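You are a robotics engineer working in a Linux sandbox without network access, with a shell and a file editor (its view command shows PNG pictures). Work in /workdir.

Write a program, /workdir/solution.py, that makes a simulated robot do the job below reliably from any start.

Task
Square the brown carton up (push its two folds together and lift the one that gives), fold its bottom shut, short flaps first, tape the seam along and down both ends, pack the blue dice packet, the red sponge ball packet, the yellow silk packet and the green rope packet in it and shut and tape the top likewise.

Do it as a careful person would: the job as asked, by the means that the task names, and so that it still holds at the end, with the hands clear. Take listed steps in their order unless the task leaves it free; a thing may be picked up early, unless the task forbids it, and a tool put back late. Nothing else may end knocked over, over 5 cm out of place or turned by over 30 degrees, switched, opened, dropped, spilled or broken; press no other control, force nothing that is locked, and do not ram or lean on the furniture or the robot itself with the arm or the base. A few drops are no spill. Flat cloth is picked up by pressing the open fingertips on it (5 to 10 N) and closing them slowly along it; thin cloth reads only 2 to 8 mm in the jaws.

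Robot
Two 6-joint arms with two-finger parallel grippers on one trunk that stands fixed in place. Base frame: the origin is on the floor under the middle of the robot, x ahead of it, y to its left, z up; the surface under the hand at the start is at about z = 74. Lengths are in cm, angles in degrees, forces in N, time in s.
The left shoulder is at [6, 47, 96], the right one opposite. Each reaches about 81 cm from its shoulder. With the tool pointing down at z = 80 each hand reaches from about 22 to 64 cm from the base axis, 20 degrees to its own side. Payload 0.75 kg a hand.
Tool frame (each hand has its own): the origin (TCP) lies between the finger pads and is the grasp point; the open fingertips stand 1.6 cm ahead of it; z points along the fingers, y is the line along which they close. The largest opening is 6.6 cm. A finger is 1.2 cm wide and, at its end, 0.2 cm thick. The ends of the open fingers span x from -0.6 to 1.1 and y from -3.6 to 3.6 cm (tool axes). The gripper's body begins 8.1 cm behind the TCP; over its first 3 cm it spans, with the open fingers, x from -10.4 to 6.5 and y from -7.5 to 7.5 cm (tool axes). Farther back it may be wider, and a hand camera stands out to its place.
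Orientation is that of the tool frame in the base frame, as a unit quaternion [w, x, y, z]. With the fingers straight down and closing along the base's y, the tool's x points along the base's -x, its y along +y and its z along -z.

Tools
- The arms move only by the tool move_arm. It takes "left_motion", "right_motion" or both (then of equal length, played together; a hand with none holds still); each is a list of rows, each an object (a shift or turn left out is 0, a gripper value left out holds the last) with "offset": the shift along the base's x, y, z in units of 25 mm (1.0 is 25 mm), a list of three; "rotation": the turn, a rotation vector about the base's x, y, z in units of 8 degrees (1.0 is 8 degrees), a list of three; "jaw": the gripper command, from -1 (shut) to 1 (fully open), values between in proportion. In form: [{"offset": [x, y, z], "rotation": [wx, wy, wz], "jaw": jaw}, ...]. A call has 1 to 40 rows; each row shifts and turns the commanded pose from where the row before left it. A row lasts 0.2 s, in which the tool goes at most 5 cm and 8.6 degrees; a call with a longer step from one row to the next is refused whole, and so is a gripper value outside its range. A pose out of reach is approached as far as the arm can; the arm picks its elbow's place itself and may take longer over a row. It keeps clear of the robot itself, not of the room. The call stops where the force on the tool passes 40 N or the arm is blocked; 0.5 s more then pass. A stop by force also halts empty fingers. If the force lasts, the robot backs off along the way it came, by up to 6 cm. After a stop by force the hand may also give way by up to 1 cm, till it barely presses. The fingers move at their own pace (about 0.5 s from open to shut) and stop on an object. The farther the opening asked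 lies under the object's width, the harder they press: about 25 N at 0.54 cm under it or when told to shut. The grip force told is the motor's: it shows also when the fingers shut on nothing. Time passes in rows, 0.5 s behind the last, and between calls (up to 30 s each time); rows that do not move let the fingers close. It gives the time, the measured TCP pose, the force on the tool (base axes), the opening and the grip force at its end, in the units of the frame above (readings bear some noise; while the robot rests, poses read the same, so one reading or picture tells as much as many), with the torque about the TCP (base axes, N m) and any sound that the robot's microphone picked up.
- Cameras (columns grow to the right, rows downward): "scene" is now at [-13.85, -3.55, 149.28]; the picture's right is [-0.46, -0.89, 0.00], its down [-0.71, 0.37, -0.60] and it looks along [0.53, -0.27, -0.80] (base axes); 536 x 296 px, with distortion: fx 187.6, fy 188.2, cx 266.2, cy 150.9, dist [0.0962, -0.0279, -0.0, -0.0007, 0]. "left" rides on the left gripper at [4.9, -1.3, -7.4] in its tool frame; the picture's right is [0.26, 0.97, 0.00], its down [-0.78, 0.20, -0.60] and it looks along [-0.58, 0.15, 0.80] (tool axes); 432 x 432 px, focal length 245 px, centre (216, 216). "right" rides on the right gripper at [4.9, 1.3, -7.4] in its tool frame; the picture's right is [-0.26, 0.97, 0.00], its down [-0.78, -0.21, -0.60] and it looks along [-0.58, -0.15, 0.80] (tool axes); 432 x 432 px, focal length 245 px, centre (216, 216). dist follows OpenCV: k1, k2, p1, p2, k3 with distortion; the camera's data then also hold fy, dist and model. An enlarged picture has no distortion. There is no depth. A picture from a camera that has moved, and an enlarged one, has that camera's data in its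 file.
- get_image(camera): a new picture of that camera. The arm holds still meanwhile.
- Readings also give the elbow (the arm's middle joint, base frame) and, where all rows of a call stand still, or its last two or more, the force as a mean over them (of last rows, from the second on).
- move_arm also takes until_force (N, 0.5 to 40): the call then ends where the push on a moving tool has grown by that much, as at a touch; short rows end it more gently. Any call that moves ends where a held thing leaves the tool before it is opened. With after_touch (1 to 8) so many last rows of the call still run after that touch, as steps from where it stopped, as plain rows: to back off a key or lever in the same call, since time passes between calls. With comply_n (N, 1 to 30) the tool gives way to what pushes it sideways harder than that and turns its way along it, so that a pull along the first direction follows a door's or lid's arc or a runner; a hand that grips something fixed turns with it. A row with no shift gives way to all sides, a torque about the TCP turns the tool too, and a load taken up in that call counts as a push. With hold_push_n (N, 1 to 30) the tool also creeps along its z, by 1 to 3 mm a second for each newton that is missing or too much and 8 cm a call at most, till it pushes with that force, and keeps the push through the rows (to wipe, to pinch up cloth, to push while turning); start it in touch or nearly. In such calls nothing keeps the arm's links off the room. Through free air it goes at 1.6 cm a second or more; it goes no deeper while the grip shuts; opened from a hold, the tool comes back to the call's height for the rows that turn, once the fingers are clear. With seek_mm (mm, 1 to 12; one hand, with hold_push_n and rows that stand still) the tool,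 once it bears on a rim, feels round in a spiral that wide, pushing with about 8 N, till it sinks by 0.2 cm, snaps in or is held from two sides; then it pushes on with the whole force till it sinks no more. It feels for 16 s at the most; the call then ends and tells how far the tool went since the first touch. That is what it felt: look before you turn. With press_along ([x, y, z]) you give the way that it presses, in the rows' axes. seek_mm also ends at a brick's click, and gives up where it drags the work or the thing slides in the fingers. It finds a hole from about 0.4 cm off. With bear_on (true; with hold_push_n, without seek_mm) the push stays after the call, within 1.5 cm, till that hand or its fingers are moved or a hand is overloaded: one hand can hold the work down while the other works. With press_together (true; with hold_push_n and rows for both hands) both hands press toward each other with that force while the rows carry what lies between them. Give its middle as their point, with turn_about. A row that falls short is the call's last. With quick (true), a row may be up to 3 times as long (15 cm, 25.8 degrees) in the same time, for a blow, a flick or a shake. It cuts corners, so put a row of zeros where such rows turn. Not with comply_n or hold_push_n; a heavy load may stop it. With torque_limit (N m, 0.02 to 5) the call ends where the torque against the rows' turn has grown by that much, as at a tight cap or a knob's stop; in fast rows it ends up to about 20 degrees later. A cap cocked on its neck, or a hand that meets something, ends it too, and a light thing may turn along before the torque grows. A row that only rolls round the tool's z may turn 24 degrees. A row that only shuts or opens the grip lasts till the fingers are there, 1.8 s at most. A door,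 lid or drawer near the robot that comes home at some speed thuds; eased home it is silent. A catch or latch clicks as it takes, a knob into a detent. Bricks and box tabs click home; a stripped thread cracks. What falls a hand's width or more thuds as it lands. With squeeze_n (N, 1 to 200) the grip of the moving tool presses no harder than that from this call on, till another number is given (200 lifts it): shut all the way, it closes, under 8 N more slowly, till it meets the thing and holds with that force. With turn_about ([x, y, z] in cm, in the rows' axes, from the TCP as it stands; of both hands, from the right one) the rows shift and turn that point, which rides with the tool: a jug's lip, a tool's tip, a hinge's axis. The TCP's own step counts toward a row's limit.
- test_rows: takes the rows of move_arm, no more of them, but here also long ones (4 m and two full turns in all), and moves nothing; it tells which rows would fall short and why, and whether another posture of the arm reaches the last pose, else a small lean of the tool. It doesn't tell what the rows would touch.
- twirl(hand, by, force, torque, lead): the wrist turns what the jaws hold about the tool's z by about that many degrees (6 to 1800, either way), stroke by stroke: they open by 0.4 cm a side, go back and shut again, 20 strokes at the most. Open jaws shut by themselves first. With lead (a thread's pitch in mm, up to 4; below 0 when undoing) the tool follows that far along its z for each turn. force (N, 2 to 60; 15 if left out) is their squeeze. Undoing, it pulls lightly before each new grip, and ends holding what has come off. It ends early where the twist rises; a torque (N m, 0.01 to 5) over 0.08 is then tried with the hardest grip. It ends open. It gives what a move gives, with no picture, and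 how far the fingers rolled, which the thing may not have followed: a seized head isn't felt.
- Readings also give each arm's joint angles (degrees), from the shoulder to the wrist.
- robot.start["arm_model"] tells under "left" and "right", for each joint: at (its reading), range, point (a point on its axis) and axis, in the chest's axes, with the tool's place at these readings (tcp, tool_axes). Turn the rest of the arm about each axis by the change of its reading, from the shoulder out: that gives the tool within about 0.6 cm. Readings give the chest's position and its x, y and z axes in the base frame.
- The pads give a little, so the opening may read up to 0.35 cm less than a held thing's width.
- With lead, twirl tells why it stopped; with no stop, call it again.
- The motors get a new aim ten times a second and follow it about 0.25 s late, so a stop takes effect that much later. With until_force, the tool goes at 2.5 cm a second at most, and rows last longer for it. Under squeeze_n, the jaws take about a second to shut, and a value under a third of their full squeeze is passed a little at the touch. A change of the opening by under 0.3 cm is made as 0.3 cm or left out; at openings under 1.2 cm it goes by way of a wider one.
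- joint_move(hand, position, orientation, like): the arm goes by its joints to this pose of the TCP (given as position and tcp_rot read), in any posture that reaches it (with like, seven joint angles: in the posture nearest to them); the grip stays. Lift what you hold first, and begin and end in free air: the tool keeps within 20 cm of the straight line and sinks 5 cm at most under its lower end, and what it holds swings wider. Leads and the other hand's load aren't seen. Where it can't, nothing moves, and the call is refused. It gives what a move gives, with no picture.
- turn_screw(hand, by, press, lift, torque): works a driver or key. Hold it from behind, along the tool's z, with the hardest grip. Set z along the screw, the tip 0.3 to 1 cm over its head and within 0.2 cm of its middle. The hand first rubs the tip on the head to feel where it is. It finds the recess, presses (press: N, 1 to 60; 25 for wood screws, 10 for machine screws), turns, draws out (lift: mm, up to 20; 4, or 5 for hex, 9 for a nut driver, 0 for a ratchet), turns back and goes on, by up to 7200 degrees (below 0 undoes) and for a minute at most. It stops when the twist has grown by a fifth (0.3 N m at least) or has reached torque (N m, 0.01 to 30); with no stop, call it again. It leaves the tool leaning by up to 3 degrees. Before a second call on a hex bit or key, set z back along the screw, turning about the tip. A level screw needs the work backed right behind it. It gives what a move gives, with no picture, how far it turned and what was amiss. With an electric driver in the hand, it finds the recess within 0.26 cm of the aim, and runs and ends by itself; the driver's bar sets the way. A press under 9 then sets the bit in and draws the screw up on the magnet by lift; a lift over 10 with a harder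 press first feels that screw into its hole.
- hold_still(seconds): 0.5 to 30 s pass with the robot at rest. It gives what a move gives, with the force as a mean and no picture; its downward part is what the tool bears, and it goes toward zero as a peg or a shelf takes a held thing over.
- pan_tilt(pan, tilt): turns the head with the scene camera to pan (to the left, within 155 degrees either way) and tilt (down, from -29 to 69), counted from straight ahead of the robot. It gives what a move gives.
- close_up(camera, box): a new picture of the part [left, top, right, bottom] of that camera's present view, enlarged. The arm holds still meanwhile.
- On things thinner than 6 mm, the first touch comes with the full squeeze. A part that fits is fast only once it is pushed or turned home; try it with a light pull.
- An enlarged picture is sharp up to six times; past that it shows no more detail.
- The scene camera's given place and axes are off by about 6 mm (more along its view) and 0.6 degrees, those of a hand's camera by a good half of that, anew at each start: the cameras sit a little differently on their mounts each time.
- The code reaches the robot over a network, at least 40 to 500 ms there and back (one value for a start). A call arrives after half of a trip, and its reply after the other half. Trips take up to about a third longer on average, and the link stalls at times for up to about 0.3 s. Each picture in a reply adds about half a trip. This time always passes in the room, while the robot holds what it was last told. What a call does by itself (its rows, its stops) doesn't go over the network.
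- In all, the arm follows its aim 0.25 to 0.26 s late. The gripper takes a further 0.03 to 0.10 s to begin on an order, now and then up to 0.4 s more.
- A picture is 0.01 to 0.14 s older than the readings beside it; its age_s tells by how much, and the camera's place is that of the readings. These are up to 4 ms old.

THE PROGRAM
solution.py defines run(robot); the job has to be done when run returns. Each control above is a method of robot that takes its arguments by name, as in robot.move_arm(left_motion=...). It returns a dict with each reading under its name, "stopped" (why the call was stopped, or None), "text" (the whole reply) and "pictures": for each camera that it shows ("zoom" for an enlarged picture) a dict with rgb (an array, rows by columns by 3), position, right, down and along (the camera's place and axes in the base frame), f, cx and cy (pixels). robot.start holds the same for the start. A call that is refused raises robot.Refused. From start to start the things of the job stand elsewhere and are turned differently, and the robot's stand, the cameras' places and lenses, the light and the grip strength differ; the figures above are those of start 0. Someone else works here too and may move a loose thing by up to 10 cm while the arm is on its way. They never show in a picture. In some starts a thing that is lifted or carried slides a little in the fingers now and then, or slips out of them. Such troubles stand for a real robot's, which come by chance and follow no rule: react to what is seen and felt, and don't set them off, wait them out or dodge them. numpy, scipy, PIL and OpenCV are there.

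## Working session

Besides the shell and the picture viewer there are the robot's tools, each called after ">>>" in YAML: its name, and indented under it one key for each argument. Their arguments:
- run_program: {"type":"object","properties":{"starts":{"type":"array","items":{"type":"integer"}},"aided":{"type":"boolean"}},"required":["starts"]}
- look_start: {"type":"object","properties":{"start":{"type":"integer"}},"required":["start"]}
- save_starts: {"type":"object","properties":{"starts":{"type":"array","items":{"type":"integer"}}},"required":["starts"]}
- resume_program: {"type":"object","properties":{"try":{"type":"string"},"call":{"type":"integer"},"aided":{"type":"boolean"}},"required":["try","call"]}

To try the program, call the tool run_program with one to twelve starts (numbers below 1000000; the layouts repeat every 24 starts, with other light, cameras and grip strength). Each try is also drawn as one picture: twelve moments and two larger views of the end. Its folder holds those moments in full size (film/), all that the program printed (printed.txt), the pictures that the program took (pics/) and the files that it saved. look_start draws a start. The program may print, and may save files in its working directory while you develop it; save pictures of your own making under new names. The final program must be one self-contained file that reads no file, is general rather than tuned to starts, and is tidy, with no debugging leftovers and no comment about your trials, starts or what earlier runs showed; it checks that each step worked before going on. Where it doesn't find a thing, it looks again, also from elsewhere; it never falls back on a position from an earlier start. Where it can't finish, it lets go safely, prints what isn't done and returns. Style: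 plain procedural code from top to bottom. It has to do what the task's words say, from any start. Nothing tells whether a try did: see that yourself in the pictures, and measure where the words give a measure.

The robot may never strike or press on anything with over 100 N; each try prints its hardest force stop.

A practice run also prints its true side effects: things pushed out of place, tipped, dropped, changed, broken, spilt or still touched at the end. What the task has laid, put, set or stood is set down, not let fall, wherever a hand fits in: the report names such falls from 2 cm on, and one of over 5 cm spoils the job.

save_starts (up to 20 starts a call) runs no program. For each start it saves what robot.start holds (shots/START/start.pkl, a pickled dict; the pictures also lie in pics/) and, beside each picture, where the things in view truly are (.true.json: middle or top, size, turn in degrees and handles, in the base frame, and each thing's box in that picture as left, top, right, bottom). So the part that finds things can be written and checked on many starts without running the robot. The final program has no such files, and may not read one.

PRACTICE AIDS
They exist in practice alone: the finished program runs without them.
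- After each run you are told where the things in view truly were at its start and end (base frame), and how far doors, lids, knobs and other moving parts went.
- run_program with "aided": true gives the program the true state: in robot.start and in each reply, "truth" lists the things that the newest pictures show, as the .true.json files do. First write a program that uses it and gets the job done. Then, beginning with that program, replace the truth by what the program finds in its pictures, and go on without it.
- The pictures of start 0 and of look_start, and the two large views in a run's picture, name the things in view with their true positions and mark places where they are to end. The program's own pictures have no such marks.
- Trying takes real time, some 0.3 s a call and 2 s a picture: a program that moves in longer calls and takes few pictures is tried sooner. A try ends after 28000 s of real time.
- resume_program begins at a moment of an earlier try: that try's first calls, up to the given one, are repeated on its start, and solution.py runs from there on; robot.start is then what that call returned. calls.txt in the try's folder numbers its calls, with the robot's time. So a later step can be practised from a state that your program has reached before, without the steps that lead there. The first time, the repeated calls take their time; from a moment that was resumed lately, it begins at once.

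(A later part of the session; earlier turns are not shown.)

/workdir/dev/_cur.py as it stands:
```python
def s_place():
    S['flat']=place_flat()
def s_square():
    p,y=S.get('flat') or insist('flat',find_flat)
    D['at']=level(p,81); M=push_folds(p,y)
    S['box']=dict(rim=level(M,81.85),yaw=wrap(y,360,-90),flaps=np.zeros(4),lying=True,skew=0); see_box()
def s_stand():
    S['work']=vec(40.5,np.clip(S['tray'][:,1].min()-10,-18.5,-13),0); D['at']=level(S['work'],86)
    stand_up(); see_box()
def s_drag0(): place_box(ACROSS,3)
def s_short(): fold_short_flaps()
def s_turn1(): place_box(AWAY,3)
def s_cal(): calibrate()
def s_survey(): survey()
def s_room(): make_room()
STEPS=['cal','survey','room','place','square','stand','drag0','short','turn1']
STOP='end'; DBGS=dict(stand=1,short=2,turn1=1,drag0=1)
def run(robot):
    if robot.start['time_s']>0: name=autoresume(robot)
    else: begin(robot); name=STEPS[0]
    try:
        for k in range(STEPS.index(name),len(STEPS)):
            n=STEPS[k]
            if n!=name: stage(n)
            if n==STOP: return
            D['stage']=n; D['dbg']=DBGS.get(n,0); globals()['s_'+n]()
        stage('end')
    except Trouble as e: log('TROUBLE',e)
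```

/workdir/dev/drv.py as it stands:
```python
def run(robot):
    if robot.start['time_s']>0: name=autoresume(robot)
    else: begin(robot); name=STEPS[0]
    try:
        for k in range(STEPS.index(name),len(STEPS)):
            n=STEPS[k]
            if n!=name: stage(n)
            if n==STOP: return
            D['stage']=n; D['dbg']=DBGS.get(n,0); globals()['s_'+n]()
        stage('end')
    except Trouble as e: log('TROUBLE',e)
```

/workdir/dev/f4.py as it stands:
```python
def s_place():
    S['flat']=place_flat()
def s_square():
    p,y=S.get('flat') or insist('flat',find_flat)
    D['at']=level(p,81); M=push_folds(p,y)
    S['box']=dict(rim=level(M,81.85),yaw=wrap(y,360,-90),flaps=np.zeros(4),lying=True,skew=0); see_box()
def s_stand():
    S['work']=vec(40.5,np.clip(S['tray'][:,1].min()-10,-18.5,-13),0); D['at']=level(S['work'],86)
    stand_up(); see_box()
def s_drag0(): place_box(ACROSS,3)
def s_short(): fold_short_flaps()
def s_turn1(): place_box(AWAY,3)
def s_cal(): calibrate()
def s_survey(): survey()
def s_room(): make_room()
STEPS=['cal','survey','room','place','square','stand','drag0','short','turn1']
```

```bash
cd /workdir && ls && ls src dev && wc -l src/*.py && cat go.sh mk.sh logs.sh
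```

```text
__pycache__
dev
go.sh
last.sh
log.txt
logs.sh
mk.sh
mont.py
pics
runs
shots
solution.py
src
start0
view
dev:
_cur.py
drv.py
e1.py
e10.py
e11.py
e12.py
e13.py
e14.py
e15.py
e16.py
e17.py
e18.py
e19.py
e2.py
e20.py
e21.py
e22.py
e23.py
e24.py
e25.py
e26.py
e3.py
e4.py
e5.py
e6.py
e7.py
e8.py
e9.py
f1.py
f2.py
f3.py
f4.py
fitk.py
hooks.py
kin.py
lay.py
lib0.py
log.txt
off.py
ortho.py
s1.py
s2.py
s3.py
steps.py
tl.py
viz.py
wp.py

src:
10_base.py
20_see.py
30_calibrate.py
50_flat.py
60_box.py
90_run.py
  325 src/10_base.py
  143 src/20_see.py
  111 src/30_calibrate.py
  187 src/50_flat.py
  108 src/60_box.py
   11 src/90_run.py
  885 total
#!/bin/bash
# usage: go.sh STOP "dict(stage=level)"
cd /workdir; (cat dev/f4.py; echo "STOP='$1'; DBGS=${2:-{\}}"; cat dev/drv.py) > dev/_cur.py; ./mk.sh dev/_cur.py
#!/bin/bash
cd /workdir; cat src/*.py dev/hooks.py "$@" > solution.py; python3 -m py_compile solution.py && echo built
#!/bin/bash
# usage: logs.sh [run] [grep -v pattern]
n=${1:-$(ls /workdir/runs | tail -1 | cut -c1-3)}
for d in /workdir/runs/${n}_*; do echo "== $(basename $d)"; grep -v -E "${2:-####}" $d/log.txt | cut -c1-${W:-190}; tail -n ${P:-4} $d/printed.txt | grep -v -i 'hardest\|^$'; done
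```

```bash
cd /workdir && cat src/10_base.py
```

```text
import cv2
import numpy as np
from scipy import ndimage
from scipy.optimize import least_squares
from scipy.spatial.transform import Rotation

# Lengths are in cm and angles in degrees, in the base frame.
TABLE = 74.0
HANDS = ('left', 'right')
SIDE = {'left': 1, 'right': -1}
Z = np.array([0.0, 0.0, 1.0])
FLAT = np.array([1.0, 1.0, 0.0])
TIPS = np.array([0.35, 0.0, 1.6])

# What is known about this run: readings, aims, calibration and where things are.
S = {}


class Trouble(Exception):
    """A step that did not work and that trying again did not mend."""


# ---------------------------------------------------------------- geometry

def vec(*a):
    return np.array(a, float)


def sind(a):
    return np.sin(np.radians(a))


def cosd(a):
    return np.cos(np.radians(a))


def norm(v):
    return float(np.linalg.norm(v))


def unit(v):
    return np.asarray(v, float) / norm(v)


def wrap(a, period=360, middle=0):
    return (a - middle + period / 2) % period - period / 2 + middle


def heading(a):
    return vec(cosd(a), sind(a), 0)


def bearing(v):
    return float(np.degrees(np.arctan2(v[1], v[0])))


def level(p, z):
    return vec(p[0], p[1], z)


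def turned(v):
    """The matrix of a rotation vector."""
    return Rotation.from_rotvec(np.radians(v)).as_matrix()


def rot(axis, a):
    return turned(unit(axis) * a)


def rotvec(R):
    return np.degrees(Rotation.from_matrix(R).as_rotvec())


def tilted(d, tilt, roll=0):
    """Tool axes with the fingers leaning from straight down toward the level direction d."""
    y = np.cross(Z, d)
    z = d * sind(tilt) - Z * cosd(tilt)
    return np.column_stack([np.cross(y, z), y, z]) @ rot(Z, roll)


def pointing(z, x):
    """Tool axes with the fingers along z and the tool's x as near to x as can be."""
    x = unit(x - z * (x @ z))
    return np.column_stack([x, np.cross(z, x), z])


def finger_back(s):
    """The point s cm up the fingers' edge on the side of the camera's mount, in tool axes."""
    return vec(-0.14 - 0.35 * s, 0, 1.6 - 0.94 * s)


def finger_front(s):
    """The same on the side of the hand's camera."""
    return vec(0.85 + 0.19 * s, 0, 1.6 - 0.98 * s)


def tool_at(place, R, point=TIPS):
    """The pose that puts a point of the tool, by default the fingertips, at a place."""
    return place - R @ np.asarray(point, float), R


# ---------------------------------------------------------------- the arms

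def shoulder(h):
    return vec(6, 47 * SIDE[h], 96)


def forward(h, q):
    """The tool's pose at six joint angles."""
    y = vec(0, 1, 0)
    upper = turned(Z * q[0]) @ turned(y * q[1])
    fore = upper @ turned(y * q[2])
    R = fore @ turned(Z * q[3]) @ turned(y * q[4]) @ turned(Z * q[5])
    return shoulder(h) + upper @ vec(5.96, 0, 30) + fore[:, 2] * 30 + R[:, 2] * 19.97, R


def stretch(h, p, R):
    """How far the wrist lies from the shoulder; the arm is straight at about 60."""
    return norm(p - R[:, 2] * 19.97 - shoulder(h))


def inverse(h, p, R):
    """The joint angles for a pose, with the wrist bent the way it is now."""
    w = p - R[:, 2] * 19.97 - shoulder(h)
    upper, fore, crook = np.hypot(5.96, 30), 30.0, np.arctan2(5.96, 30)
    d = min(norm(w), upper + fore - 1e-6)
    q0 = np.arctan2(w[1], w[0])
    q1 = np.arctan2(np.hypot(w[0], w[1]), w[2]) - crook
    q1 -= np.arccos((upper ** 2 + d * d - fore ** 2) / (2 * upper * d))
    q2 = np.arccos((d * d - upper ** 2 - fore ** 2) / (2 * upper * fore)) + crook
    M = Rotation.from_euler('ZY', [q0, q1 + q2]).as_matrix().T @ R
    q = np.degrees([q0, q1, q2, np.arctan2(M[1, 2], M[0, 2]),
                    np.arccos(np.clip(M[2, 2], -1, 1)), np.arctan2(M[2, 1], -M[2, 0])])
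    if S['reply'][h + '_joint angles'][5] < 0:
        q[3:] = wrap(q[3] + 180), -q[4], wrap(q[5] + 180)
    return q


def corrected(h, p, R, sign):
    """Takes a pose as read to the true one (sign 1) or back (sign -1)."""
    q = inverse(h, p, R)
    p0, R0 = forward(h, q)
    p1, R1 = forward(h, q + sign * S['offsets'][h])
    return p + p1 - p0, R1 @ R0.T @ R


def strain(h, p, R):
    """Above 0 where a pose comes close to the end of the arm's reach or of a joint."""
    q, d = inverse(h, p, R), stretch(h, p, R)
    return max(d - 57, 25 - d, (q[1] - 64) / 2.5, (abs(q[3]) - 160) / 3, (q[4] - 115) / 3, (abs(q[5]) - 165) / 3)


def in_reach(h, p, R):
    out = p - R[:, 2] * 19.97 - shoulder(h)
    return p - unit(out) * max(0, norm(out) - 60), R


def call(name, **args):
    reply = getattr(S['robot'], name)(**args)
    if 'left_position' in reply:
        S['reply'] = reply
    return reply


def reading(h):
    w, x, y, z = S['reply'][h + '_tcp_rot']
    return np.array(S['reply'][h + '_position'], float), Rotation.from_quat([x, y, z, w]).as_matrix()


def pose(h):
    return corrected(h, *reading(h), 1)


def aim(h):
    return corrected(h, *S['aim'][h], 1)


def gap(h):
    return S['reply'][h + '_finger_gap']


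def move(left=None, right=None, step=3.0, turn=7.0, still=0, **options):
    """Runs each hand through its waypoints (place, axes[, opening]). False if it was stopped."""
    ways = {h: [w] if isinstance(w, tuple) else list(w) for h, w in zip(HANDS, (left, right)) if w}
    rows = {h: [] for h in ways}
    at = {h: S['aim'][h] for h in ways}
    for k in range(max(map(len, ways.values()))):
        points = {h: w[min(k, len(w) - 1)] for h, w in ways.items()}
        to = {h: in_reach(h, *corrected(h, w[0], w[1], -1)) for h, w in points.items()}
        legs = {h: (to[h][0] - at[h][0], rotvec(to[h][1] @ at[h][1].T)) for h in ways}
        n = int(np.ceil(max(max(norm(d) / step, norm(w) / turn, 0.5) for d, w in legs.values())))
        for h, (d, w) in legs.items():
            row = {'offset': (d / n / 2.5).tolist(), 'rotation': (w / n / 8).tolist()}
            if len(points[h]) > 2:
                row['jaw'] = float(np.clip(points[h][2] / 3.3 - 1, -1, 1))
            rows[h] += [row] * n
        at = to
    rows = {h: r + [{'offset': [0, 0, 0]}] * still for h, r in rows.items()}
    for first in range(0, len(rows[next(iter(rows))]), 40):
        reply = call('move_arm', **{h + '_motion': r[first:first + 40] for h, r in rows.items()}, **options)
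        short = [h for h in ways if reply['stopped'] or h + ' hand out of reach' in reply['text']]
        if short:
            break
    for h in ways:
        S['aim'][h] = reading(h) if h in short else at[h]
    if 'hold_push_n' in options:
        S['crept'] |= set(ways)
    return not short


def shift(left=None, right=None, **options):
    shifts = {h: d for h, d in zip(HANDS, (left, right)) if d is not None}
    return move(**{h: (aim(h)[0] + d, aim(h)[1]) for h, d in shifts.items()}, **options)


def jaws(h, opening, still=3, **options):
    return move(**{h: aim(h) + (opening,)}, still=still, **options)


def between(h, a, b, t):
    """The pose part of the way from a to b, with the wrist's roll kept inside its range."""
    p = a[0] + (b[0] - a[0]) * t
    axis = np.cross(a[1][:, 2], b[1][:, 2])
    angle = np.degrees(np.arctan2(norm(axis), a[1][:, 2] @ b[1][:, 2]))
    R = rot(axis, angle * t) @ a[1] if angle > 0.01 else a[1]
    roll = inverse(h, *a[:2])[5] * (1 - t) + inverse(h, *b[:2])[5] * t
    return p, R @ rot(Z, roll - inverse(h, p, R)[5])


def travel(left=None, right=None, step=4.0, turn=8.0, **options):
    """Like move, for long ways through free air."""
    ways = {}
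    for h, way in zip(HANDS, (left, right)):
        if way:
            ways[h], a = [], aim(h)
            for b in [way] if isinstance(way, tuple) else way:
                ways[h] += [between(h, a, b, t) + b[2:] for t in np.linspace(0, 1, 7)[1:]]
                a = b
    return move(**ways, step=step, turn=turn, **options)


def follow(left=None, right=None, point=(0, 0, 0), mask=1, gain=0.7, cap=4.0, **options):
    """Takes waypoints one call at a time, and adds to each what a point of the tool has lagged so far."""
    ways = {h: w for h, w in zip(HANDS, (left, right)) if w}
    lag = {h: np.zeros(3) for h in ways}
    for points in zip(*ways.values()):
        if not move(**{h: (w[0] + lag[h],) + w[1:] for h, w in zip(ways, points)}, **options):
            return False
        for h, w in zip(ways, points):
            p, R = pose(h)
            lag[h] = lag[h] + gain * mask * (w[0] - p + (w[1] - R) @ point)
            lag[h] *= min(1, cap / max(norm(lag[h]), 1e-6))
    return True


def come_down(height=4.0, point=(0, 0, 0), **goals):
    """Lowers hands onto their poses from above, all in one direction so that friction stays the same."""
    ways = {h: [(g[0] + Z * height * k,) + g[1:] for k in (1, 0.5, 0.15, 0)] for h, g in goals.items()}
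    return follow(**ways, point=point, gain=0.8, step=1.2, still=1)


def raised(goal, height):
    return (goal[0] + Z * height,) + goal[1:]


def relax(*hands):
    """Takes the push out of hands that bear on something."""
    move(**{h: pose(h) for h in hands}, step=1)


def touch_down(h, depth, force):
    """Lowers a hand till it meets something. Friction can stop it early, so it has to stop twice in one place."""
    goal, last = raised(aim(h), -depth), None
    for _ in range(7):
        if move(**{h: goal}, step=0.4, until_force=force):
            return False
        if last is not None and norm(pose(h)[0] - last) < 0.15:
            break
        last = pose(h)[0]
    return True


def parked(h):
    return vec(27, 50 * SIDE[h], 104), tilted(heading(0), 0), 6.6


def park(*hands):
    """Takes empty hands up and out of the camera's view, and sets their aim anew where pressing has shifted it."""
    up = {h: Z * (103 - pose(h)[0][2]) for h in hands if pose(h)[0][2] < 100}
    if up:
        shift(**up)
    travel(**{h: parked(h) for h in hands})
    for h in S['crept'] & set(hands):
        p, R = S['aim'][h]
        x, y, z, w = Rotation.from_matrix(R).as_quat().tolist()
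        call('joint_move', hand=h, position=p.tolist(), orientation=[w, x, y, z],
             like=list(S['reply'][h + '_joint angles']))
        S['crept'].remove(h)


# ---------------------------------------------------------------- the cameras

def camera(picture, error):
    """A scene picture's camera with its error of place and turn taken out."""
    axes = np.column_stack([picture['right'], picture['down'], picture['along']])
    return dict(picture, place=picture['position'] + error[:3], axes=turned(error[3:]) @ axes)


def project(cam, points):
    d = (np.asarray(points, float) - cam['place']) @ cam['axes']
    xy = d[..., :2] / d[..., 2:]
    if 'dist' in cam:
        r2 = (xy ** 2).sum(-1, keepdims=True)
        xy = xy * (1 + cam['dist'][0] * r2 + cam['dist'][1] * r2 ** 2)
    return xy * vec(cam['f'], cam.get('fy', cam['f'])) + vec(cam['cx'], cam['cy'])


def look_at(place, half):
    """An enlarged scene picture that shows about half cm above and below a place."""
    cam = camera(S['scene'], S['lens'])
    rows, columns = cam['rgb'].shape[:2]
    r = half * cam['f'] / norm(place - cam['place']) * vec(columns / rows, 1)
    middle = np.clip(project(cam, place), r, vec(columns, rows) - r)
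    box = [int(round(v)) for v in (*(middle - r), *(middle + r))]
    return camera(call('close_up', camera='scene', box=box)['pictures']['zoom'], S['lens'])
```

```bash
cd /workdir && cat src/20_see.py src/30_calibrate.py
```

```text
# ---------------------------------------------------------------- finding things in pictures

# Length, width and height of each packet.
PACKETS = {'blue': (8.5, 4.2, 2.8), 'red': (7.8, 4.6, 3.8), 'yellow': (11, 3.6, 2.4), 'green': (9.5, 4, 3.4)}
TRAY_FLOOR = TABLE + 0.6


def block(x, y, z):
    return np.array([(a, b, c) for a in x for b in y for c in z], float)


def drum(x, y, radius, z):
    return np.array([vec(x, y, c) + heading(a) * radius for a in range(0, 360, 15) for c in z])


# The tape gun in its own axes: x from the handle to the roller, z along the roll's axis.
GUN_HANDLE = block((-15.35, -3.3), (-2.9, -0.7), (-1.5, 1.5))
GUN_HUB = drum(3.5, 0.75, 3.7, (2.5,))
GUN_ROLL = drum(3.5, 0.75, 5.5, (-2.4, 2.4))
GUN_ROLLER = vec(14.1, -5.0, 0)
GUN_HEIGHT = TABLE + 2.9


def colours(rgb):
    """Maps of what each pixel of a picture looks like, mostly from 0 to 1."""
    logs = np.log(cv2.GaussianBlur(rgb.astype(np.float32), (0, 0), 0.7) + 4)
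    r, b = logs[..., 0] - logs[..., 1], logs[..., 2] - logs[..., 1]
    light = np.log(rgb.astype(np.float32).sum(-1) + 12)

    def over(v, width=0.2):
        return np.clip(0.5 + v / width, 0, 1)

    wood = S.get('wood', vec(0.24, -0.45))
    unlike = np.hypot(r - wood[0], b - wood[1])
    return {'blue': over(-0.1 - r) * over(b - 0.25),
            'red': over(r - 0.68),
            'yellow': over(-0.95 - b, 0.4) * over(0.38 - r, 0.1),
            'green': over(-0.22 - r) * over(-0.1 - b),
            'orange': over(r - wood[0] - 0.1, 0.1) * over(wood[1] - 0.15 - b, 0.15),
            'other': np.clip(unlike / 0.25, 0, 1),
            'card': np.clip((r + b - wood.sum()) / 0.07, -1, 2) * over(0.2 - unlike, 0.1),
            'slot': np.clip(cv2.morphologyEx(light, cv2.MORPH_BLACKHAT, np.ones((11, 11))) / 0.5, 0, 1),
            'light': light, 'r': r, 'b': b}


def sample(image, uv):
    return ndimage.map_coordinates(image, [uv[..., 1], uv[..., 0]], order=1, mode='nearest')


def plan_view(cam, image, middle, half, cell):
    """A map of the picture laid out on the level plane through middle: rows along x, columns along y."""
    x, y = np.mgrid[-half[0]:half[0] + 1, -half[1]:half[1] + 1] * cell
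    uv = project(cam, middle + np.stack([x, y, 0 * x], -1)).astype(np.float32)
    return cv2.remap(np.float32(image), uv[..., 0], uv[..., 1], cv2.INTER_LINEAR, borderMode=cv2.BORDER_REPLICATE)


def match(cam, model, middle, reach, yaws, cell):
    """The place near middle and the turn at which a model fits a picture best, and how well.

    The model lists (map, weight, convex solids): inside the solids' outline that map is high.
    """
    maps = colours(cam['rgb'])
    size = max(np.linalg.norm(s, axis=1).max() for _, _, solids in model for s in solids)
    half = int(1.2 * size / cell) + 10
    span = (np.ones(2) * reach / cell).astype(int)
    views = [plan_view(cam, maps[name], middle, span + half, cell) for name, _, _ in model]
    best = None, None, -np.inf
    for yaw in yaws:
        score = 0
        for view, (_, weight, solids) in zip(views, model):
            mask = np.zeros((2 * half + 1,) * 2, np.uint8)
            for solid in solids:
                rays = middle + solid @ rot(Z, yaw).T - cam['place']
                shadow = cam['place'] + rays * (middle[2] - cam['place'][2]) / rays[:, 2:] - middle
                corners = np.round((shadow[:, 1::-1] / cell + half) * 16).astype(np.int32)
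                cv2.fillConvexPoly(mask, cv2.convexHull(corners), 255, cv2.LINE_AA, 4)
            mask = mask.astype(np.float32) / 255
            band = mask - cv2.GaussianBlur(mask, (0, 0), 4)
            score = score + cv2.matchTemplate(view, band, cv2.TM_CCORR) * weight / (band * mask).sum()
        if score.max() > best[2]:
            at = np.unravel_index(score.argmax(), score.shape) - span
            best = middle + vec(*at, 0) * cell, float(yaw), float(score.max())
    return best


def locate(model, middle, reach, yaws, half, least):
    """Finds a model in a wide picture and measures it in a close one. None if it is not there."""
    cam = look_at(middle, min(34, half + 0.6 * np.max(reach)))
    place, yaw, _ = match(cam, model, middle, reach, yaws, 0.4)
    place, yaw, _ = match(cam, model, place, 3, yaw + np.arange(-9, 10, 3), 0.2)
    if np.max(reach) > 6:
        cam = look_at(place, half)
    place, yaw, score = match(cam, model, place, 1.5, yaw + np.arange(-4, 4.1, 1), 0.12)
    return (place, yaw) if score > least else None


def flat_model():
    slots = [block((-3.75, -3.25), (5.1 * s, 12.4 * s), (0.4,)) for s in (1, -1)]
    crease = block((-3.75, -3.25), (-4.5, 4.5), (0.4,))
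    sheet = block((-18.5, 18.5), (-12.45, 12.45), (-0.5, 0))
    return [('card', 0.6, [sheet]), ('slot', 0.5, slots), ('slot', -0.3, [crease])]


def gun_model():
    return [('red', 0.7, [GUN_HANDLE, GUN_HUB]), ('orange', 0.3, [GUN_ROLL])]


def packet_model(name):
    return [(name, 1, [block(*[(-v / 2, v / 2) for v in PACKETS[name]])])]


def tray_model():
    return [('other', 1, [block((-9.9, 9.9), (-12.9, 12.9), (0,))])]


def find_flat():
    """The middle of the flat carton and the heading from its left fold to its right one."""
    return locate(flat_model(), vec(45, -18, TABLE + 0.7), (18, 28), range(0, 360, 6), 19, 0.3)


def find_gun():
    return locate(gun_model(), vec(47, -42, GUN_HEIGHT), (22, 28), range(0, 360, 10), 14, 0.4)


def find_packet(name, middle, reach, floor):
    """A packet's middle and the heading of its length."""
    middle = level(middle, floor + PACKETS[name][2] / 2)
    return locate(packet_model(name), middle, reach, range(0, 180, 12), 10, 0.3)


def find_table_edge(cam):
    """The x at which the table's top begins."""
    middle = vec(30, -20, TABLE)
    maps = colours(cam['rgb'])
    other, light = (np.median(plan_view(cam, maps[k], middle, (24, 40), 0.5), axis=1) for k in ('other', 'light'))
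    off = np.flatnonzero((other > 0.7) | (light < np.median(light[-10:]) - 0.6))
    return middle[0] + 0.5 * (off[-1] - 23) if len(off) else middle[0] - 12


RIM_UPSIDE_DOWN = TABLE + 17.6
RIM_UPRIGHT = TABLE + 10.3


# ---------------------------------------------------------------- calibration

# The last 4 cm of an open finger in tool axes: four corners at its end and four farther up.
FINGER = np.vstack([block((-0.14, 0.85), (3.28, 3.47), (1.6,)), block((-1.63, 1.63), (3.71, 5.25), (-2.4,))])
FINGERS = np.vstack([FINGER, FINGER * vec(1, -1, 1)])

# Postures that show the fingers to the scene camera: x, y, z, heading, tilt and roll.
POSTURES = {
    'left': [(36, 20, 90, -90, 20, 0), (42, 20, 90, -60, 55, 90), (48, 20, 90, -120, 55, 180),
             (48, 20, 86, -120, 20, 0), (30, 20, 90, -90, 40, -90), (30, -10, 90, -120, 55, -90),
             (30, -10, 90, -90, 55, 0), (42, -10, 90, -90, 55, 0)],
    'right': [(30, -45, 90, 150, 20, 180), (42, -45, 90, 60, 55, 135), (30, -45, 90, 90, 20, 0),
              (30, -15, 90, 150, 20, 45), (30, -5, 90, 90, 55, 90), (30, -5, 86, 90, 40, 0),
              (48, -15, 86, 120, 20, 0), (48, -5, 90, 90, 55, -45)]}

# The usual size of six joint offsets for each arm, and of the camera's shift and turn.
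USUAL_ERRORS = np.r_[[1.3, 0.9, 0.9, 3, 1.7, 2.5] * 2, [0.45] * 3, [0.4] * 3]


def sight(h):
    """A close picture of an open hand, with the readings that go with it."""
    p, R = reading(h)
    q = inverse(h, p, R)
    cam = look_at(p + R[:, 2], 10)
    light = cv2.GaussianBlur(cam['rgb'].max(2) + 12.0, (0, 0), 0.8)
    return {'hand': h, 'joints': q, 'rest': p - forward(h, q)[0], 'cam': cam, 'light': light}


def seen_at(view, errors, points):
    """Where points of the tool would show in a sight, given all the errors."""
    first = 6 * HANDS.index(view['hand'])
    p, R = forward(view['hand'], view['joints'] + errors[first:first + 6])
    return project(camera(view['cam'], errors[12:]), p + view['rest'] + points @ R.T)


def finger_outline(view, errors):
    """Points of the tool along the outline of its fingertips, and the outward direction at each."""
    points, normals = [], []
    for finger in np.split(FINGERS, 2):
        uv = seen_at(view, errors, finger)
        hull = cv2.convexHull(uv.astype(np.float32), returnPoints=False).ravel()
        for a, b in zip(hull, np.roll(hull, -1)):
            d = uv[b] - uv[a]
            if min(a, b) < 4 and norm(d) > 2:
                out = unit([d[1], -d[0]])
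                n = max(2, int(norm(d) / 3))
                points += [finger[a] + (finger[b] - finger[a]) * (k + 0.5) / n for k in range(n)]
                normals += [out * np.sign(out @ (uv[a] - uv.mean(0)))] * n
    return np.array(points), np.array(normals)


def fingers_roughly(view, errors, reach):
    """Slides the outline over the picture till it is dark inside and light outside."""
    points, normals = finger_outline(view, errors)
    steps = np.arange(-reach, reach + 1, 2.0)
    shifts = np.stack(np.meshgrid(steps, steps), -1).reshape(-1, 1, 2)
    uv = seen_at(view, errors, points) + shifts
    contrast = np.log(sample(view['light'], uv + 2.5 * normals) / sample(view['light'], uv - 2 * normals))
    shift = shifts[np.clip(contrast, -0.3, 0.4).mean(1).argmax(), 0]
    points = np.array([points.mean(0)] * 2)
    return points, np.eye(2), seen_at(view, errors, points) + shift


def fingers_exactly(view, errors, reach):
    """The step from dark to light that lies next to each point of the outline."""
    points, normals = finger_outline(view, errors)
    uv = seen_at(view, errors, points)
    k = np.arange(-reach, reach + 0.1, 0.25)[:, None, None]
    rise = sample(view['light'], uv + (k + 1) * normals) - sample(view['light'], uv + (k - 1) * normals)
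    rise *= np.exp(-(k[..., 0] / reach) ** 2 / 2) / sample(view['light'], uv - 3 * normals)
    best = rise.argmax(0)
    clear = (rise.max(0) > 0.15) & (best > 0) & (best < len(k) - 1)
    return points[clear], normals[clear], (uv + k[best, 0] * normals)[clear]


def fit_errors(views):
    """The joint offsets and camera error that explain the sights, and the usual miss in pixels."""
    errors = np.zeros(18)
    for measure, reach in ((fingers_roughly, 50), (fingers_roughly, 16), (fingers_exactly, 5),
                           (fingers_exactly, 3), (fingers_exactly, 2.5)):
        found = [measure(view, errors, reach) for view in views]

        def misses(x):
            return np.concatenate([((seen_at(view, x, points) - uv) * normals).sum(1)
                                   for view, (points, normals, uv) in zip(views, found)])

        def cost(x):
            e = misses(x)
            return np.r_[0.3 * e / (1 + (e / 2) ** 2) ** 0.25, x / USUAL_ERRORS]

        errors = least_squares(cost, errors, loss='soft_l1', max_nfev=25).x
    return errors, np.median(np.abs(misses(errors)))


def calibrate():
    """Finds how far the arms' readings and the scene camera are off, from pictures of the fingers."""
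    views = []
    for moved in (vec(0, 0, 0), vec(3, -3, 2)):
        for h in HANDS:
            for x, y, z, a, tilt, roll in POSTURES[h]:
                place, R = vec(x, y, z) + moved, tilted(heading(a), tilt, roll)
                travel(**{h: (place + Z * 4, R, 6.6)})
                move(**{h: (place, R)}, still=2)
                views.append(sight(h))
            park(h)
        errors, miss = fit_errors(views)
        if miss < 0.6:
            break
    S.update(offsets={'left': errors[:6], 'right': errors[6:12]}, lens=errors[12:])
```

```bash
cd /workdir && cat src/50_flat.py src/60_box.py src/90_run.py
```

```text
# ---------------------------------------------------------------- making room

def outline(place, yaw, x, y):
    """Points round a level rectangle."""
    corners = np.array([(x[0], y[0], 0), (x[1], y[0], 0), (x[1], y[1], 0), (x[0], y[1], 0)], float)
    sides = [np.linspace(a, b, 12, endpoint=False) for a, b in zip(corners, np.roll(corners, -1, 0))]
    return place + np.vstack(sides) @ rot(Z, yaw).T


def gun_points(place, yaw):
    return place + np.vstack([GUN_ROLL, GUN_HANDLE, GUN_ROLLER, GUN_ROLLER / 2]) @ rot(Z, yaw).T


def clearance(points, place, yaw, half):
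    """How far the nearest point lies outside a level rectangle; below 0 inside it."""
    over = np.abs((points - place) @ rot(Z, yaw))[:, :2] - half
    return (np.linalg.norm(np.maximum(over, 0), axis=1) + np.minimum(over.max(1), 0)).min()


def survey():
    """Finds the table's edge, the packets, the tray and the gun."""
    cam = look_at(vec(45, -15, TABLE), 34)
    maps = colours(cam['rgb'])
    S['wood'] = vec(*[np.median(plan_view(cam, maps[k], vec(45, -25, TABLE), (30, 80), 0.5)) for k in 'rb'])
    S['edge'] = find_table_edge(cam)
    S['gun'] = S['gun home'] = insist('the tape gun', find_gun)
    S['packets'] = {name: insist(f'the {name} packet', find_packet, name, vec(46, 10, 0), (24, 26), TRAY_FLOOR)
                    for name in PACKETS}
    middle = level(np.mean([place for place, _ in S['packets'].values()], 0), TRAY_FLOOR)
    yaw = S['packets']['yellow'][1] + np.arange(-18, 19, 6)
    S['tray'] = outline(*insist('the tray', locate, tray_model(), middle, 5, yaw, 16, 0.1), (-10.5, 10.5), (-13.5, 13.5))


def insist(what, find, *args):
    """Looks for a thing, and once more with the hands out of the way."""
    found = find(*args)
    if found is None:
        park(*[h for h in HANDS if h not in S['busy']])
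        found = find(*args)
    if found is None:
        raise Trouble(f'I cannot find {what}')
    return found


def slide_gun(goal, goal_yaw):
    """Slides the tape gun over the table by its handle."""
    for _ in range(3):
        place, yaw = S['gun'] = insist('the tape gun', find_gun)
        if norm(place - goal) < 1.5 and abs(wrap(yaw - goal_yaw)) < 8:
            return

        def grip(t):
            a = yaw + wrap(goal_yaw - yaw) * t
            return place + (goal - place) * t + rot(Z, a) @ vec(-7, -1.8, 0), tilted(heading(a), 0)

        travel(right=raised(grip(0), 12) + (6.0,))
        come_down(6, right=grip(0))
        jaws('right', 0, 4)
        if gap('right') > 1:
            follow(right=[grip(t) for t in (0.3, 0.6, 0.9, 1, 1)], mask=FLAT, step=1)
        jaws('right', 6)
        relax('right')
        park('right')
    S['gun'] = insist('the tape gun', find_gun)


def make_room():
    """Slides the gun to the right where the carton needs its place or the wrist could not take it."""
    place, yaw = S['gun']
    place = vec(np.clip(place[0], 42, 56), min(place[1], S['tray'][:, 1].min() - 52), place[2])
    S['gun rest'] = place, bearing(place - shoulder('right')) + 22
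    if norm(place - S['gun'][0]) > 2 or not -8 < wrap(yaw - S['gun rest'][1]) < 25:
        slide_gun(*S['gun rest'])
    S['gun rest'] = S['gun']


# ---------------------------------------------------------------- squaring the carton up

FLAT_HALF = vec(18.6, 12.5)


def fold_finger(u, tilt):
    """Axes of the shut left hand as a stop for the left fold: the mount is turned out of the way."""
    return pointing(u * sind(tilt) - Z * cosd(tilt), np.cross(u, Z))


def flat_penalty(place, yaw, things, packets):
    """How badly a flat carton at this place suits the hands that square it up; 0 is good."""
    u = heading(yaw)
    fold = level(place - u * 18.6, TABLE)
    faults = [1.5 - clearance(things, place, yaw, FLAT_HALF),
              -clearance(things, place, yaw, (21.5, 4.5)),
              -clearance(packets, fold, yaw, (7.5, 12.5)),
              strain('left', *tool_at(fold + u, fold_finger(u, 30))) + 1,
              S['edge'] + 6.5 - fold[0], 35 - fold[0], fold[0] - S['edge'] - 25,
              (abs(wrap(yaw + 90)) - 8) / 4]
    return np.maximum(faults, 0).sum()


def drag_flat(place, yaw, goal, goal_yaw, things):
    """Drags the flat carton under the open fingertips. It only turns while it slides, so the way zigzags."""
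    turn = np.clip(wrap(goal_yaw - yaw), -110, 110)
    roll = wrap(yaw + turn / 2 + 90, 180, 20) - yaw - turn / 2
    legs = int(abs(turn) / 10) + 1
    way = []
    for k in range(legs + 1):
        p, a = place + (goal - place) * k / legs, yaw + turn * k / legs
        if 0 < k < legs:
            p = max((p + vec(2.5 * (-1) ** k, d, 0) for d in (0, -1, 1, -2, 2, -4, 4, -6, 6)),
                    key=lambda q: min(2, clearance(things, q, a, FLAT_HALF)))
        way.append(tool_at(level(p, TABLE + 1), tilted(heading(a + roll), 0)))
    travel(right=raised(way[0], 9) + (6.6,))
    come_down(right=raised(way[0], 1))
    height = aim('right')[0][2] - way[0][0][2]
    follow(right=[raised(w, height) for w in way[:1] + way + way[-1:]], mask=FLAT, gain=0.5, cap=2,
           step=0.8, turn=3, still=3, hold_push_n=8)
    park('right')


def place_flat():
    """Brings the flat carton to where both hands reach its folds."""
    things = np.vstack([S['tray'], gun_points(*S['gun'])])
    packets = np.vstack([outline(p, a, (-PACKETS[n][0] / 2, PACKETS[n][0] / 2), (-2, 2))
                         for n, (p, a) in S['packets'].items()])
    place, yaw = insist('the flat carton', find_flat)
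    goals = [(vec(x, y, place[2]), a) for x in range(34, 48) for y in range(-38, -8) for a in (-94, -89, -84)]
    goal, goal_yaw = min(goals, key=lambda g: 0.005 * norm(g[0] - place) + sum(
        flat_penalty(g[0] + vec(d, d, 0), g[1], things, packets) for d in (-0.7, 0.7)))
    for _ in range(5):
        if flat_penalty(place, yaw, things, packets) < flat_penalty(goal, goal_yaw, things, packets) + 0.6:
            break
        drag_flat(place, yaw, goal, goal_yaw, things)
        place, yaw = insist('the flat carton', find_flat)
    return place, yaw


def push_folds(place, yaw):
    """Pushes the two folds together, lifts the right one and bends the tube past square, as it springs back."""
    u = heading(yaw)
    edge = TIPS + vec(0, 0.2 * np.sign(fold_finger(u, 30)[:, 1] @ u), 0)
    points = {'left': edge, 'right': finger_back(0)}

    def tip(h):
        return pose(h)[0] + pose(h)[1] @ points[h]

    left = tool_at(level(place - u * 19.8, TABLE), fold_finger(u, 30), edge)
    right = tool_at(level(place + u * 20.2, TABLE), tilted(-u, 6), finger_back(0))
    travel(left=raised(left, 12) + (0,), right=raised(right, 12) + (6.6,))
    come_down(left=raised(left, 1.8), right=raised(right, 1.8))
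    touch_down('left', 3.5, 12)
    touch_down('right', 3.5, 20)
    shift(left=-Z * 0.5, step=0.5)
    for _ in range(6):
        if (tip('left') - place) @ u > -18.8:
            break
        shift(left=u * 0.8, step=0.4, still=1)
    for _ in range(10):
        if (pose('right')[0] - aim('right')[0]) @ u > 2 or (tip('right') - tip('left')) @ u < 36:
            break
        shift(right=-u * 0.8, step=0.4, still=1)
    hinges = {'left': tip('left') + u * 22.3, 'right': tip('right') - u * 15}
    DBG('squeezed', (tip('right') - tip('left')) @ u)

    def right_at(slope, radius):
        return tool_at(hinges['right'] + (u * cosd(slope) + Z * sind(slope)) * radius, tilted(-u, 6), finger_back(0))

    def left_at(slope, radius, tilt):
        return tool_at(hinges['left'] + (Z * sind(slope) - u * cosd(slope)) * radius, fold_finger(u, tilt), edge)

    def both(*points):
        return {'left': [left_at(*w[:3]) for w in points], 'right': [right_at(*w[3:]) for w in points]}

    move(right=[right_at(12, 13), right_at(28, 13.3), right_at(38, 13.6)], step=0.5)
    DBG(40)
    follow(**both((6, 21.3, 31, 44, 13.9), (9, 21.3, 42, 54, 14.2), (15, 21.6, 52, 68, 14.5), (22, 21.8, 58, 84, 14.7),
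                  (29, 22, 60, 97, 14.8), (34, 22, 62, 105, 14.8)), mask=Z, cap=2.5, step=0.6, turn=2)
    DBG(135, norm(tip('left') - tip('right')))
    call('hold_still', seconds=8)
    move(**both((28, 22.3, 58, 95, 15), (17, 22.3, 52, 86, 15), (9, 22.3, 41, 80, 15.2), (4, 22.8, 34, 72, 17)),
         step=0.8, turn=3)
    DBG('back')
    shift(left=Z - u * 2.5, right=u * 2, step=0.8)
    shift(left=Z * 12 - u * 8)
    park(*HANDS)
    return level(hinges['right'] - u * 11.2, TABLE)


# ---------------------------------------------------------------- handling the box

# Headings of the box's length: across the robot for the short flaps and for packing, away from it for the rest.
ACROSS, AWAY = -86.0, -10.0


def box_axes():
    """The middle of the box's rim, the direction of its length and the one across it."""
    u = heading(S['box']['yaw'])
    return S['box']['rim'], u, np.cross(Z, u)


def stand_up():
    """Takes the lying tube by its upper bottom flap and stands it on its top flaps."""
    middle, u, w = box_axes()
    middle = level(middle, TABLE + 7.85)

    def hold(angle, along, lift=2.5):
        t = angle / 90
        B = rot(Z, wrap(ACROSS - S['box']['yaw']) * t ** 3) @ rot(-u, angle)
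        place = middle + (S['work'] - middle) * vec(t, t ** 3, 0)
        place[2] = TABLE + 12.45 * sind(angle) + 7.85 * cosd(angle) + lift * min(1, 2 * t)
        return place + B @ (u * along - w * 10.8 + Z * 7.65), B @ rot(-u, max(0, 22 - angle)) @ pointing(w, u)

    along = min(np.arange(-6, 3.1), key=lambda k: abs(k) / 4 + max(0, *[strain('right', *hold(a, k)) + 1 for a in (0, 90)]))
    p, R = hold(0, along)
    travel(right=[(p + Z * 18 - w * 3, hold(60, along)[1], 6.6), (p - w * 5.5 + Z * 4, R)])
    follow(right=[(p - w * k + Z * k * 0.37, R) for k in (5, 4, 2, 0)], step=1, still=1)
    jaws('right', 0, 5)
    move(right=[hold(a, along) for a in range(10, 91, 10)], step=1.5, turn=5)
    DBG('up')
    follow(right=[hold(90, along, lift) for lift in (2.5, 2.5, 1.3, 0.2)], mask=FLAT, step=0.6, still=1)
    DBG('down')
    jaws('right', 4)
    shift(right=Z * 6)
    park('right')
    S['box'].update(rim=level(S['work'], RIM_UPSIDE_DOWN), yaw=ACROSS, lying=False)


def move_box(goal, goal_yaw, lift, true_up=0.0):
    """Takes the standing box by its right-hand long flap to a place and a heading, and slides that side on by true_up."""
    rim, u, w = box_axes()
    turn = wrap(goal_yaw - S['box']['yaw'])
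    flare = max(0, -S['box']['flaps'][3])
    up = Z * cosd(flare) - w * sind(flare)
    hinge = -heading(S['box']['yaw'] + 90 - S['box']['skew']) * 7.65

    def hold(t, height, slide=0.0):
        B = rot(Z, turn * t)
        return rim + (goal - rim) * FLAT * t + B @ (hinge + up * 6.2 + u * slide) + Z * height, B @ pointing(-up, -u)

    p, R = hold(0, 0)
    travel(right=(p + up * 5 + Z * 4, R, 4.5))
    follow(right=[(p + up * k, R) for k in (5, 4, 1.5, 0)], step=1, still=1)
    jaws('right', 0, 4)
    if lift:
        follow(right=[hold(t, lift) for t in (0, 0.25, 0.5, 0.75, 1, 1)] + [hold(1, lift / 2), hold(1, 0)],
               mask=FLAT, step=1, turn=5)
        DBG('carried')
    if true_up:
        shift(right=heading(goal_yaw) * true_up + Z * 0.4, step=0.4, still=2)
        DBG('trued')
    jaws('right', 4)
    relax('right')
    shift(right=rot(Z, turn) @ up * 5 + Z * 2)
    park('right')
    S['box'].update(rim=level(goal, rim[2]), yaw=goal_yaw)
    see_box()


def place_box(yaw, lift):
    """Brings the box to the work place at a heading, and trues it up while its walls are still loose."""
    for _ in range(5):
        box = S['box']
        loose = box['rim'][2] > RIM_UPRIGHT + 3 and box['flaps'][0] < 45
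        if norm((S['work'] - box['rim']) * FLAT) > 2 or abs(wrap(yaw - box['yaw'])) > 6:
            move_box(S['work'], yaw, lift)
        elif loose and abs(box['skew']) > 4:
            move_box(box['rim'], box['yaw'], 0, 15.3 * sind(box['skew']) + 0.5 * np.sign(box['skew']))
        else:
            return


def fold_short_flaps():
    """Folds both short flaps in at once, so that the box stays put, and well past level, as they spring back."""
    rim, u, w = box_axes()

    def at(h, angle, radius, off=0.3):
        n = SIDE[h] * heading(S['box']['yaw'] - S['box']['skew'] * np.interp(angle, (16, 48), (1, 0)))
        R = tilted(n, np.interp(angle, (0, 60, 135), (42, 40, 36) if h == 'left' else (30, 28, 15)))
        spot = rim - Z * 0.3 - u * SIDE[h] * 11.2 + rot(np.cross(Z, n), angle) @ (Z * radius - n * off)
        return tool_at(spot, R, finger_front(0) if angle > 50 else finger_back(0)) + (6,)

    travel(**{h: at(h, 0, 13, 3) for h in HANDS})
    come_down(**{h: at(h, 0, 5.7, 1.8) for h in HANDS})
    DBG('short')
    for angles in ((0, 8, 16), (26, 37, 48), (60, 72, 84), (96, 108, 120, 130, 135)):
        follow(**{h: [at(h, a, np.interp(a, (0, 60, 135), (5.7, 5.4, 4.6))) for a in angles] for h in HANDS},
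               point=TIPS, step=0.7, turn=3)
        DBG(angles[-1])
    call('hold_still', seconds=10)
    shift(left=Z * 6, right=Z * 6, step=1.5)
    shift(left=Z * 6 - u * 8, right=Z * 8 + u * 5)
    park(*HANDS)
    S['box']['flaps'][:2] = 80
    see_box()


# ---------------------------------------------------------------- the job

def begin(robot):
    S.update(robot=robot, reply=robot.start, lens=np.zeros(6), offsets={h: np.zeros(6) for h in HANDS}, busy=set(),
             crept=set())
    S['aim'] = {h: reading(h) for h in HANDS}
    park(*HANDS)
    call('pan_tilt', pan=-15, tilt=48)
    S['scene'] = call('get_image', camera='scene')['pictures']['scene']
```

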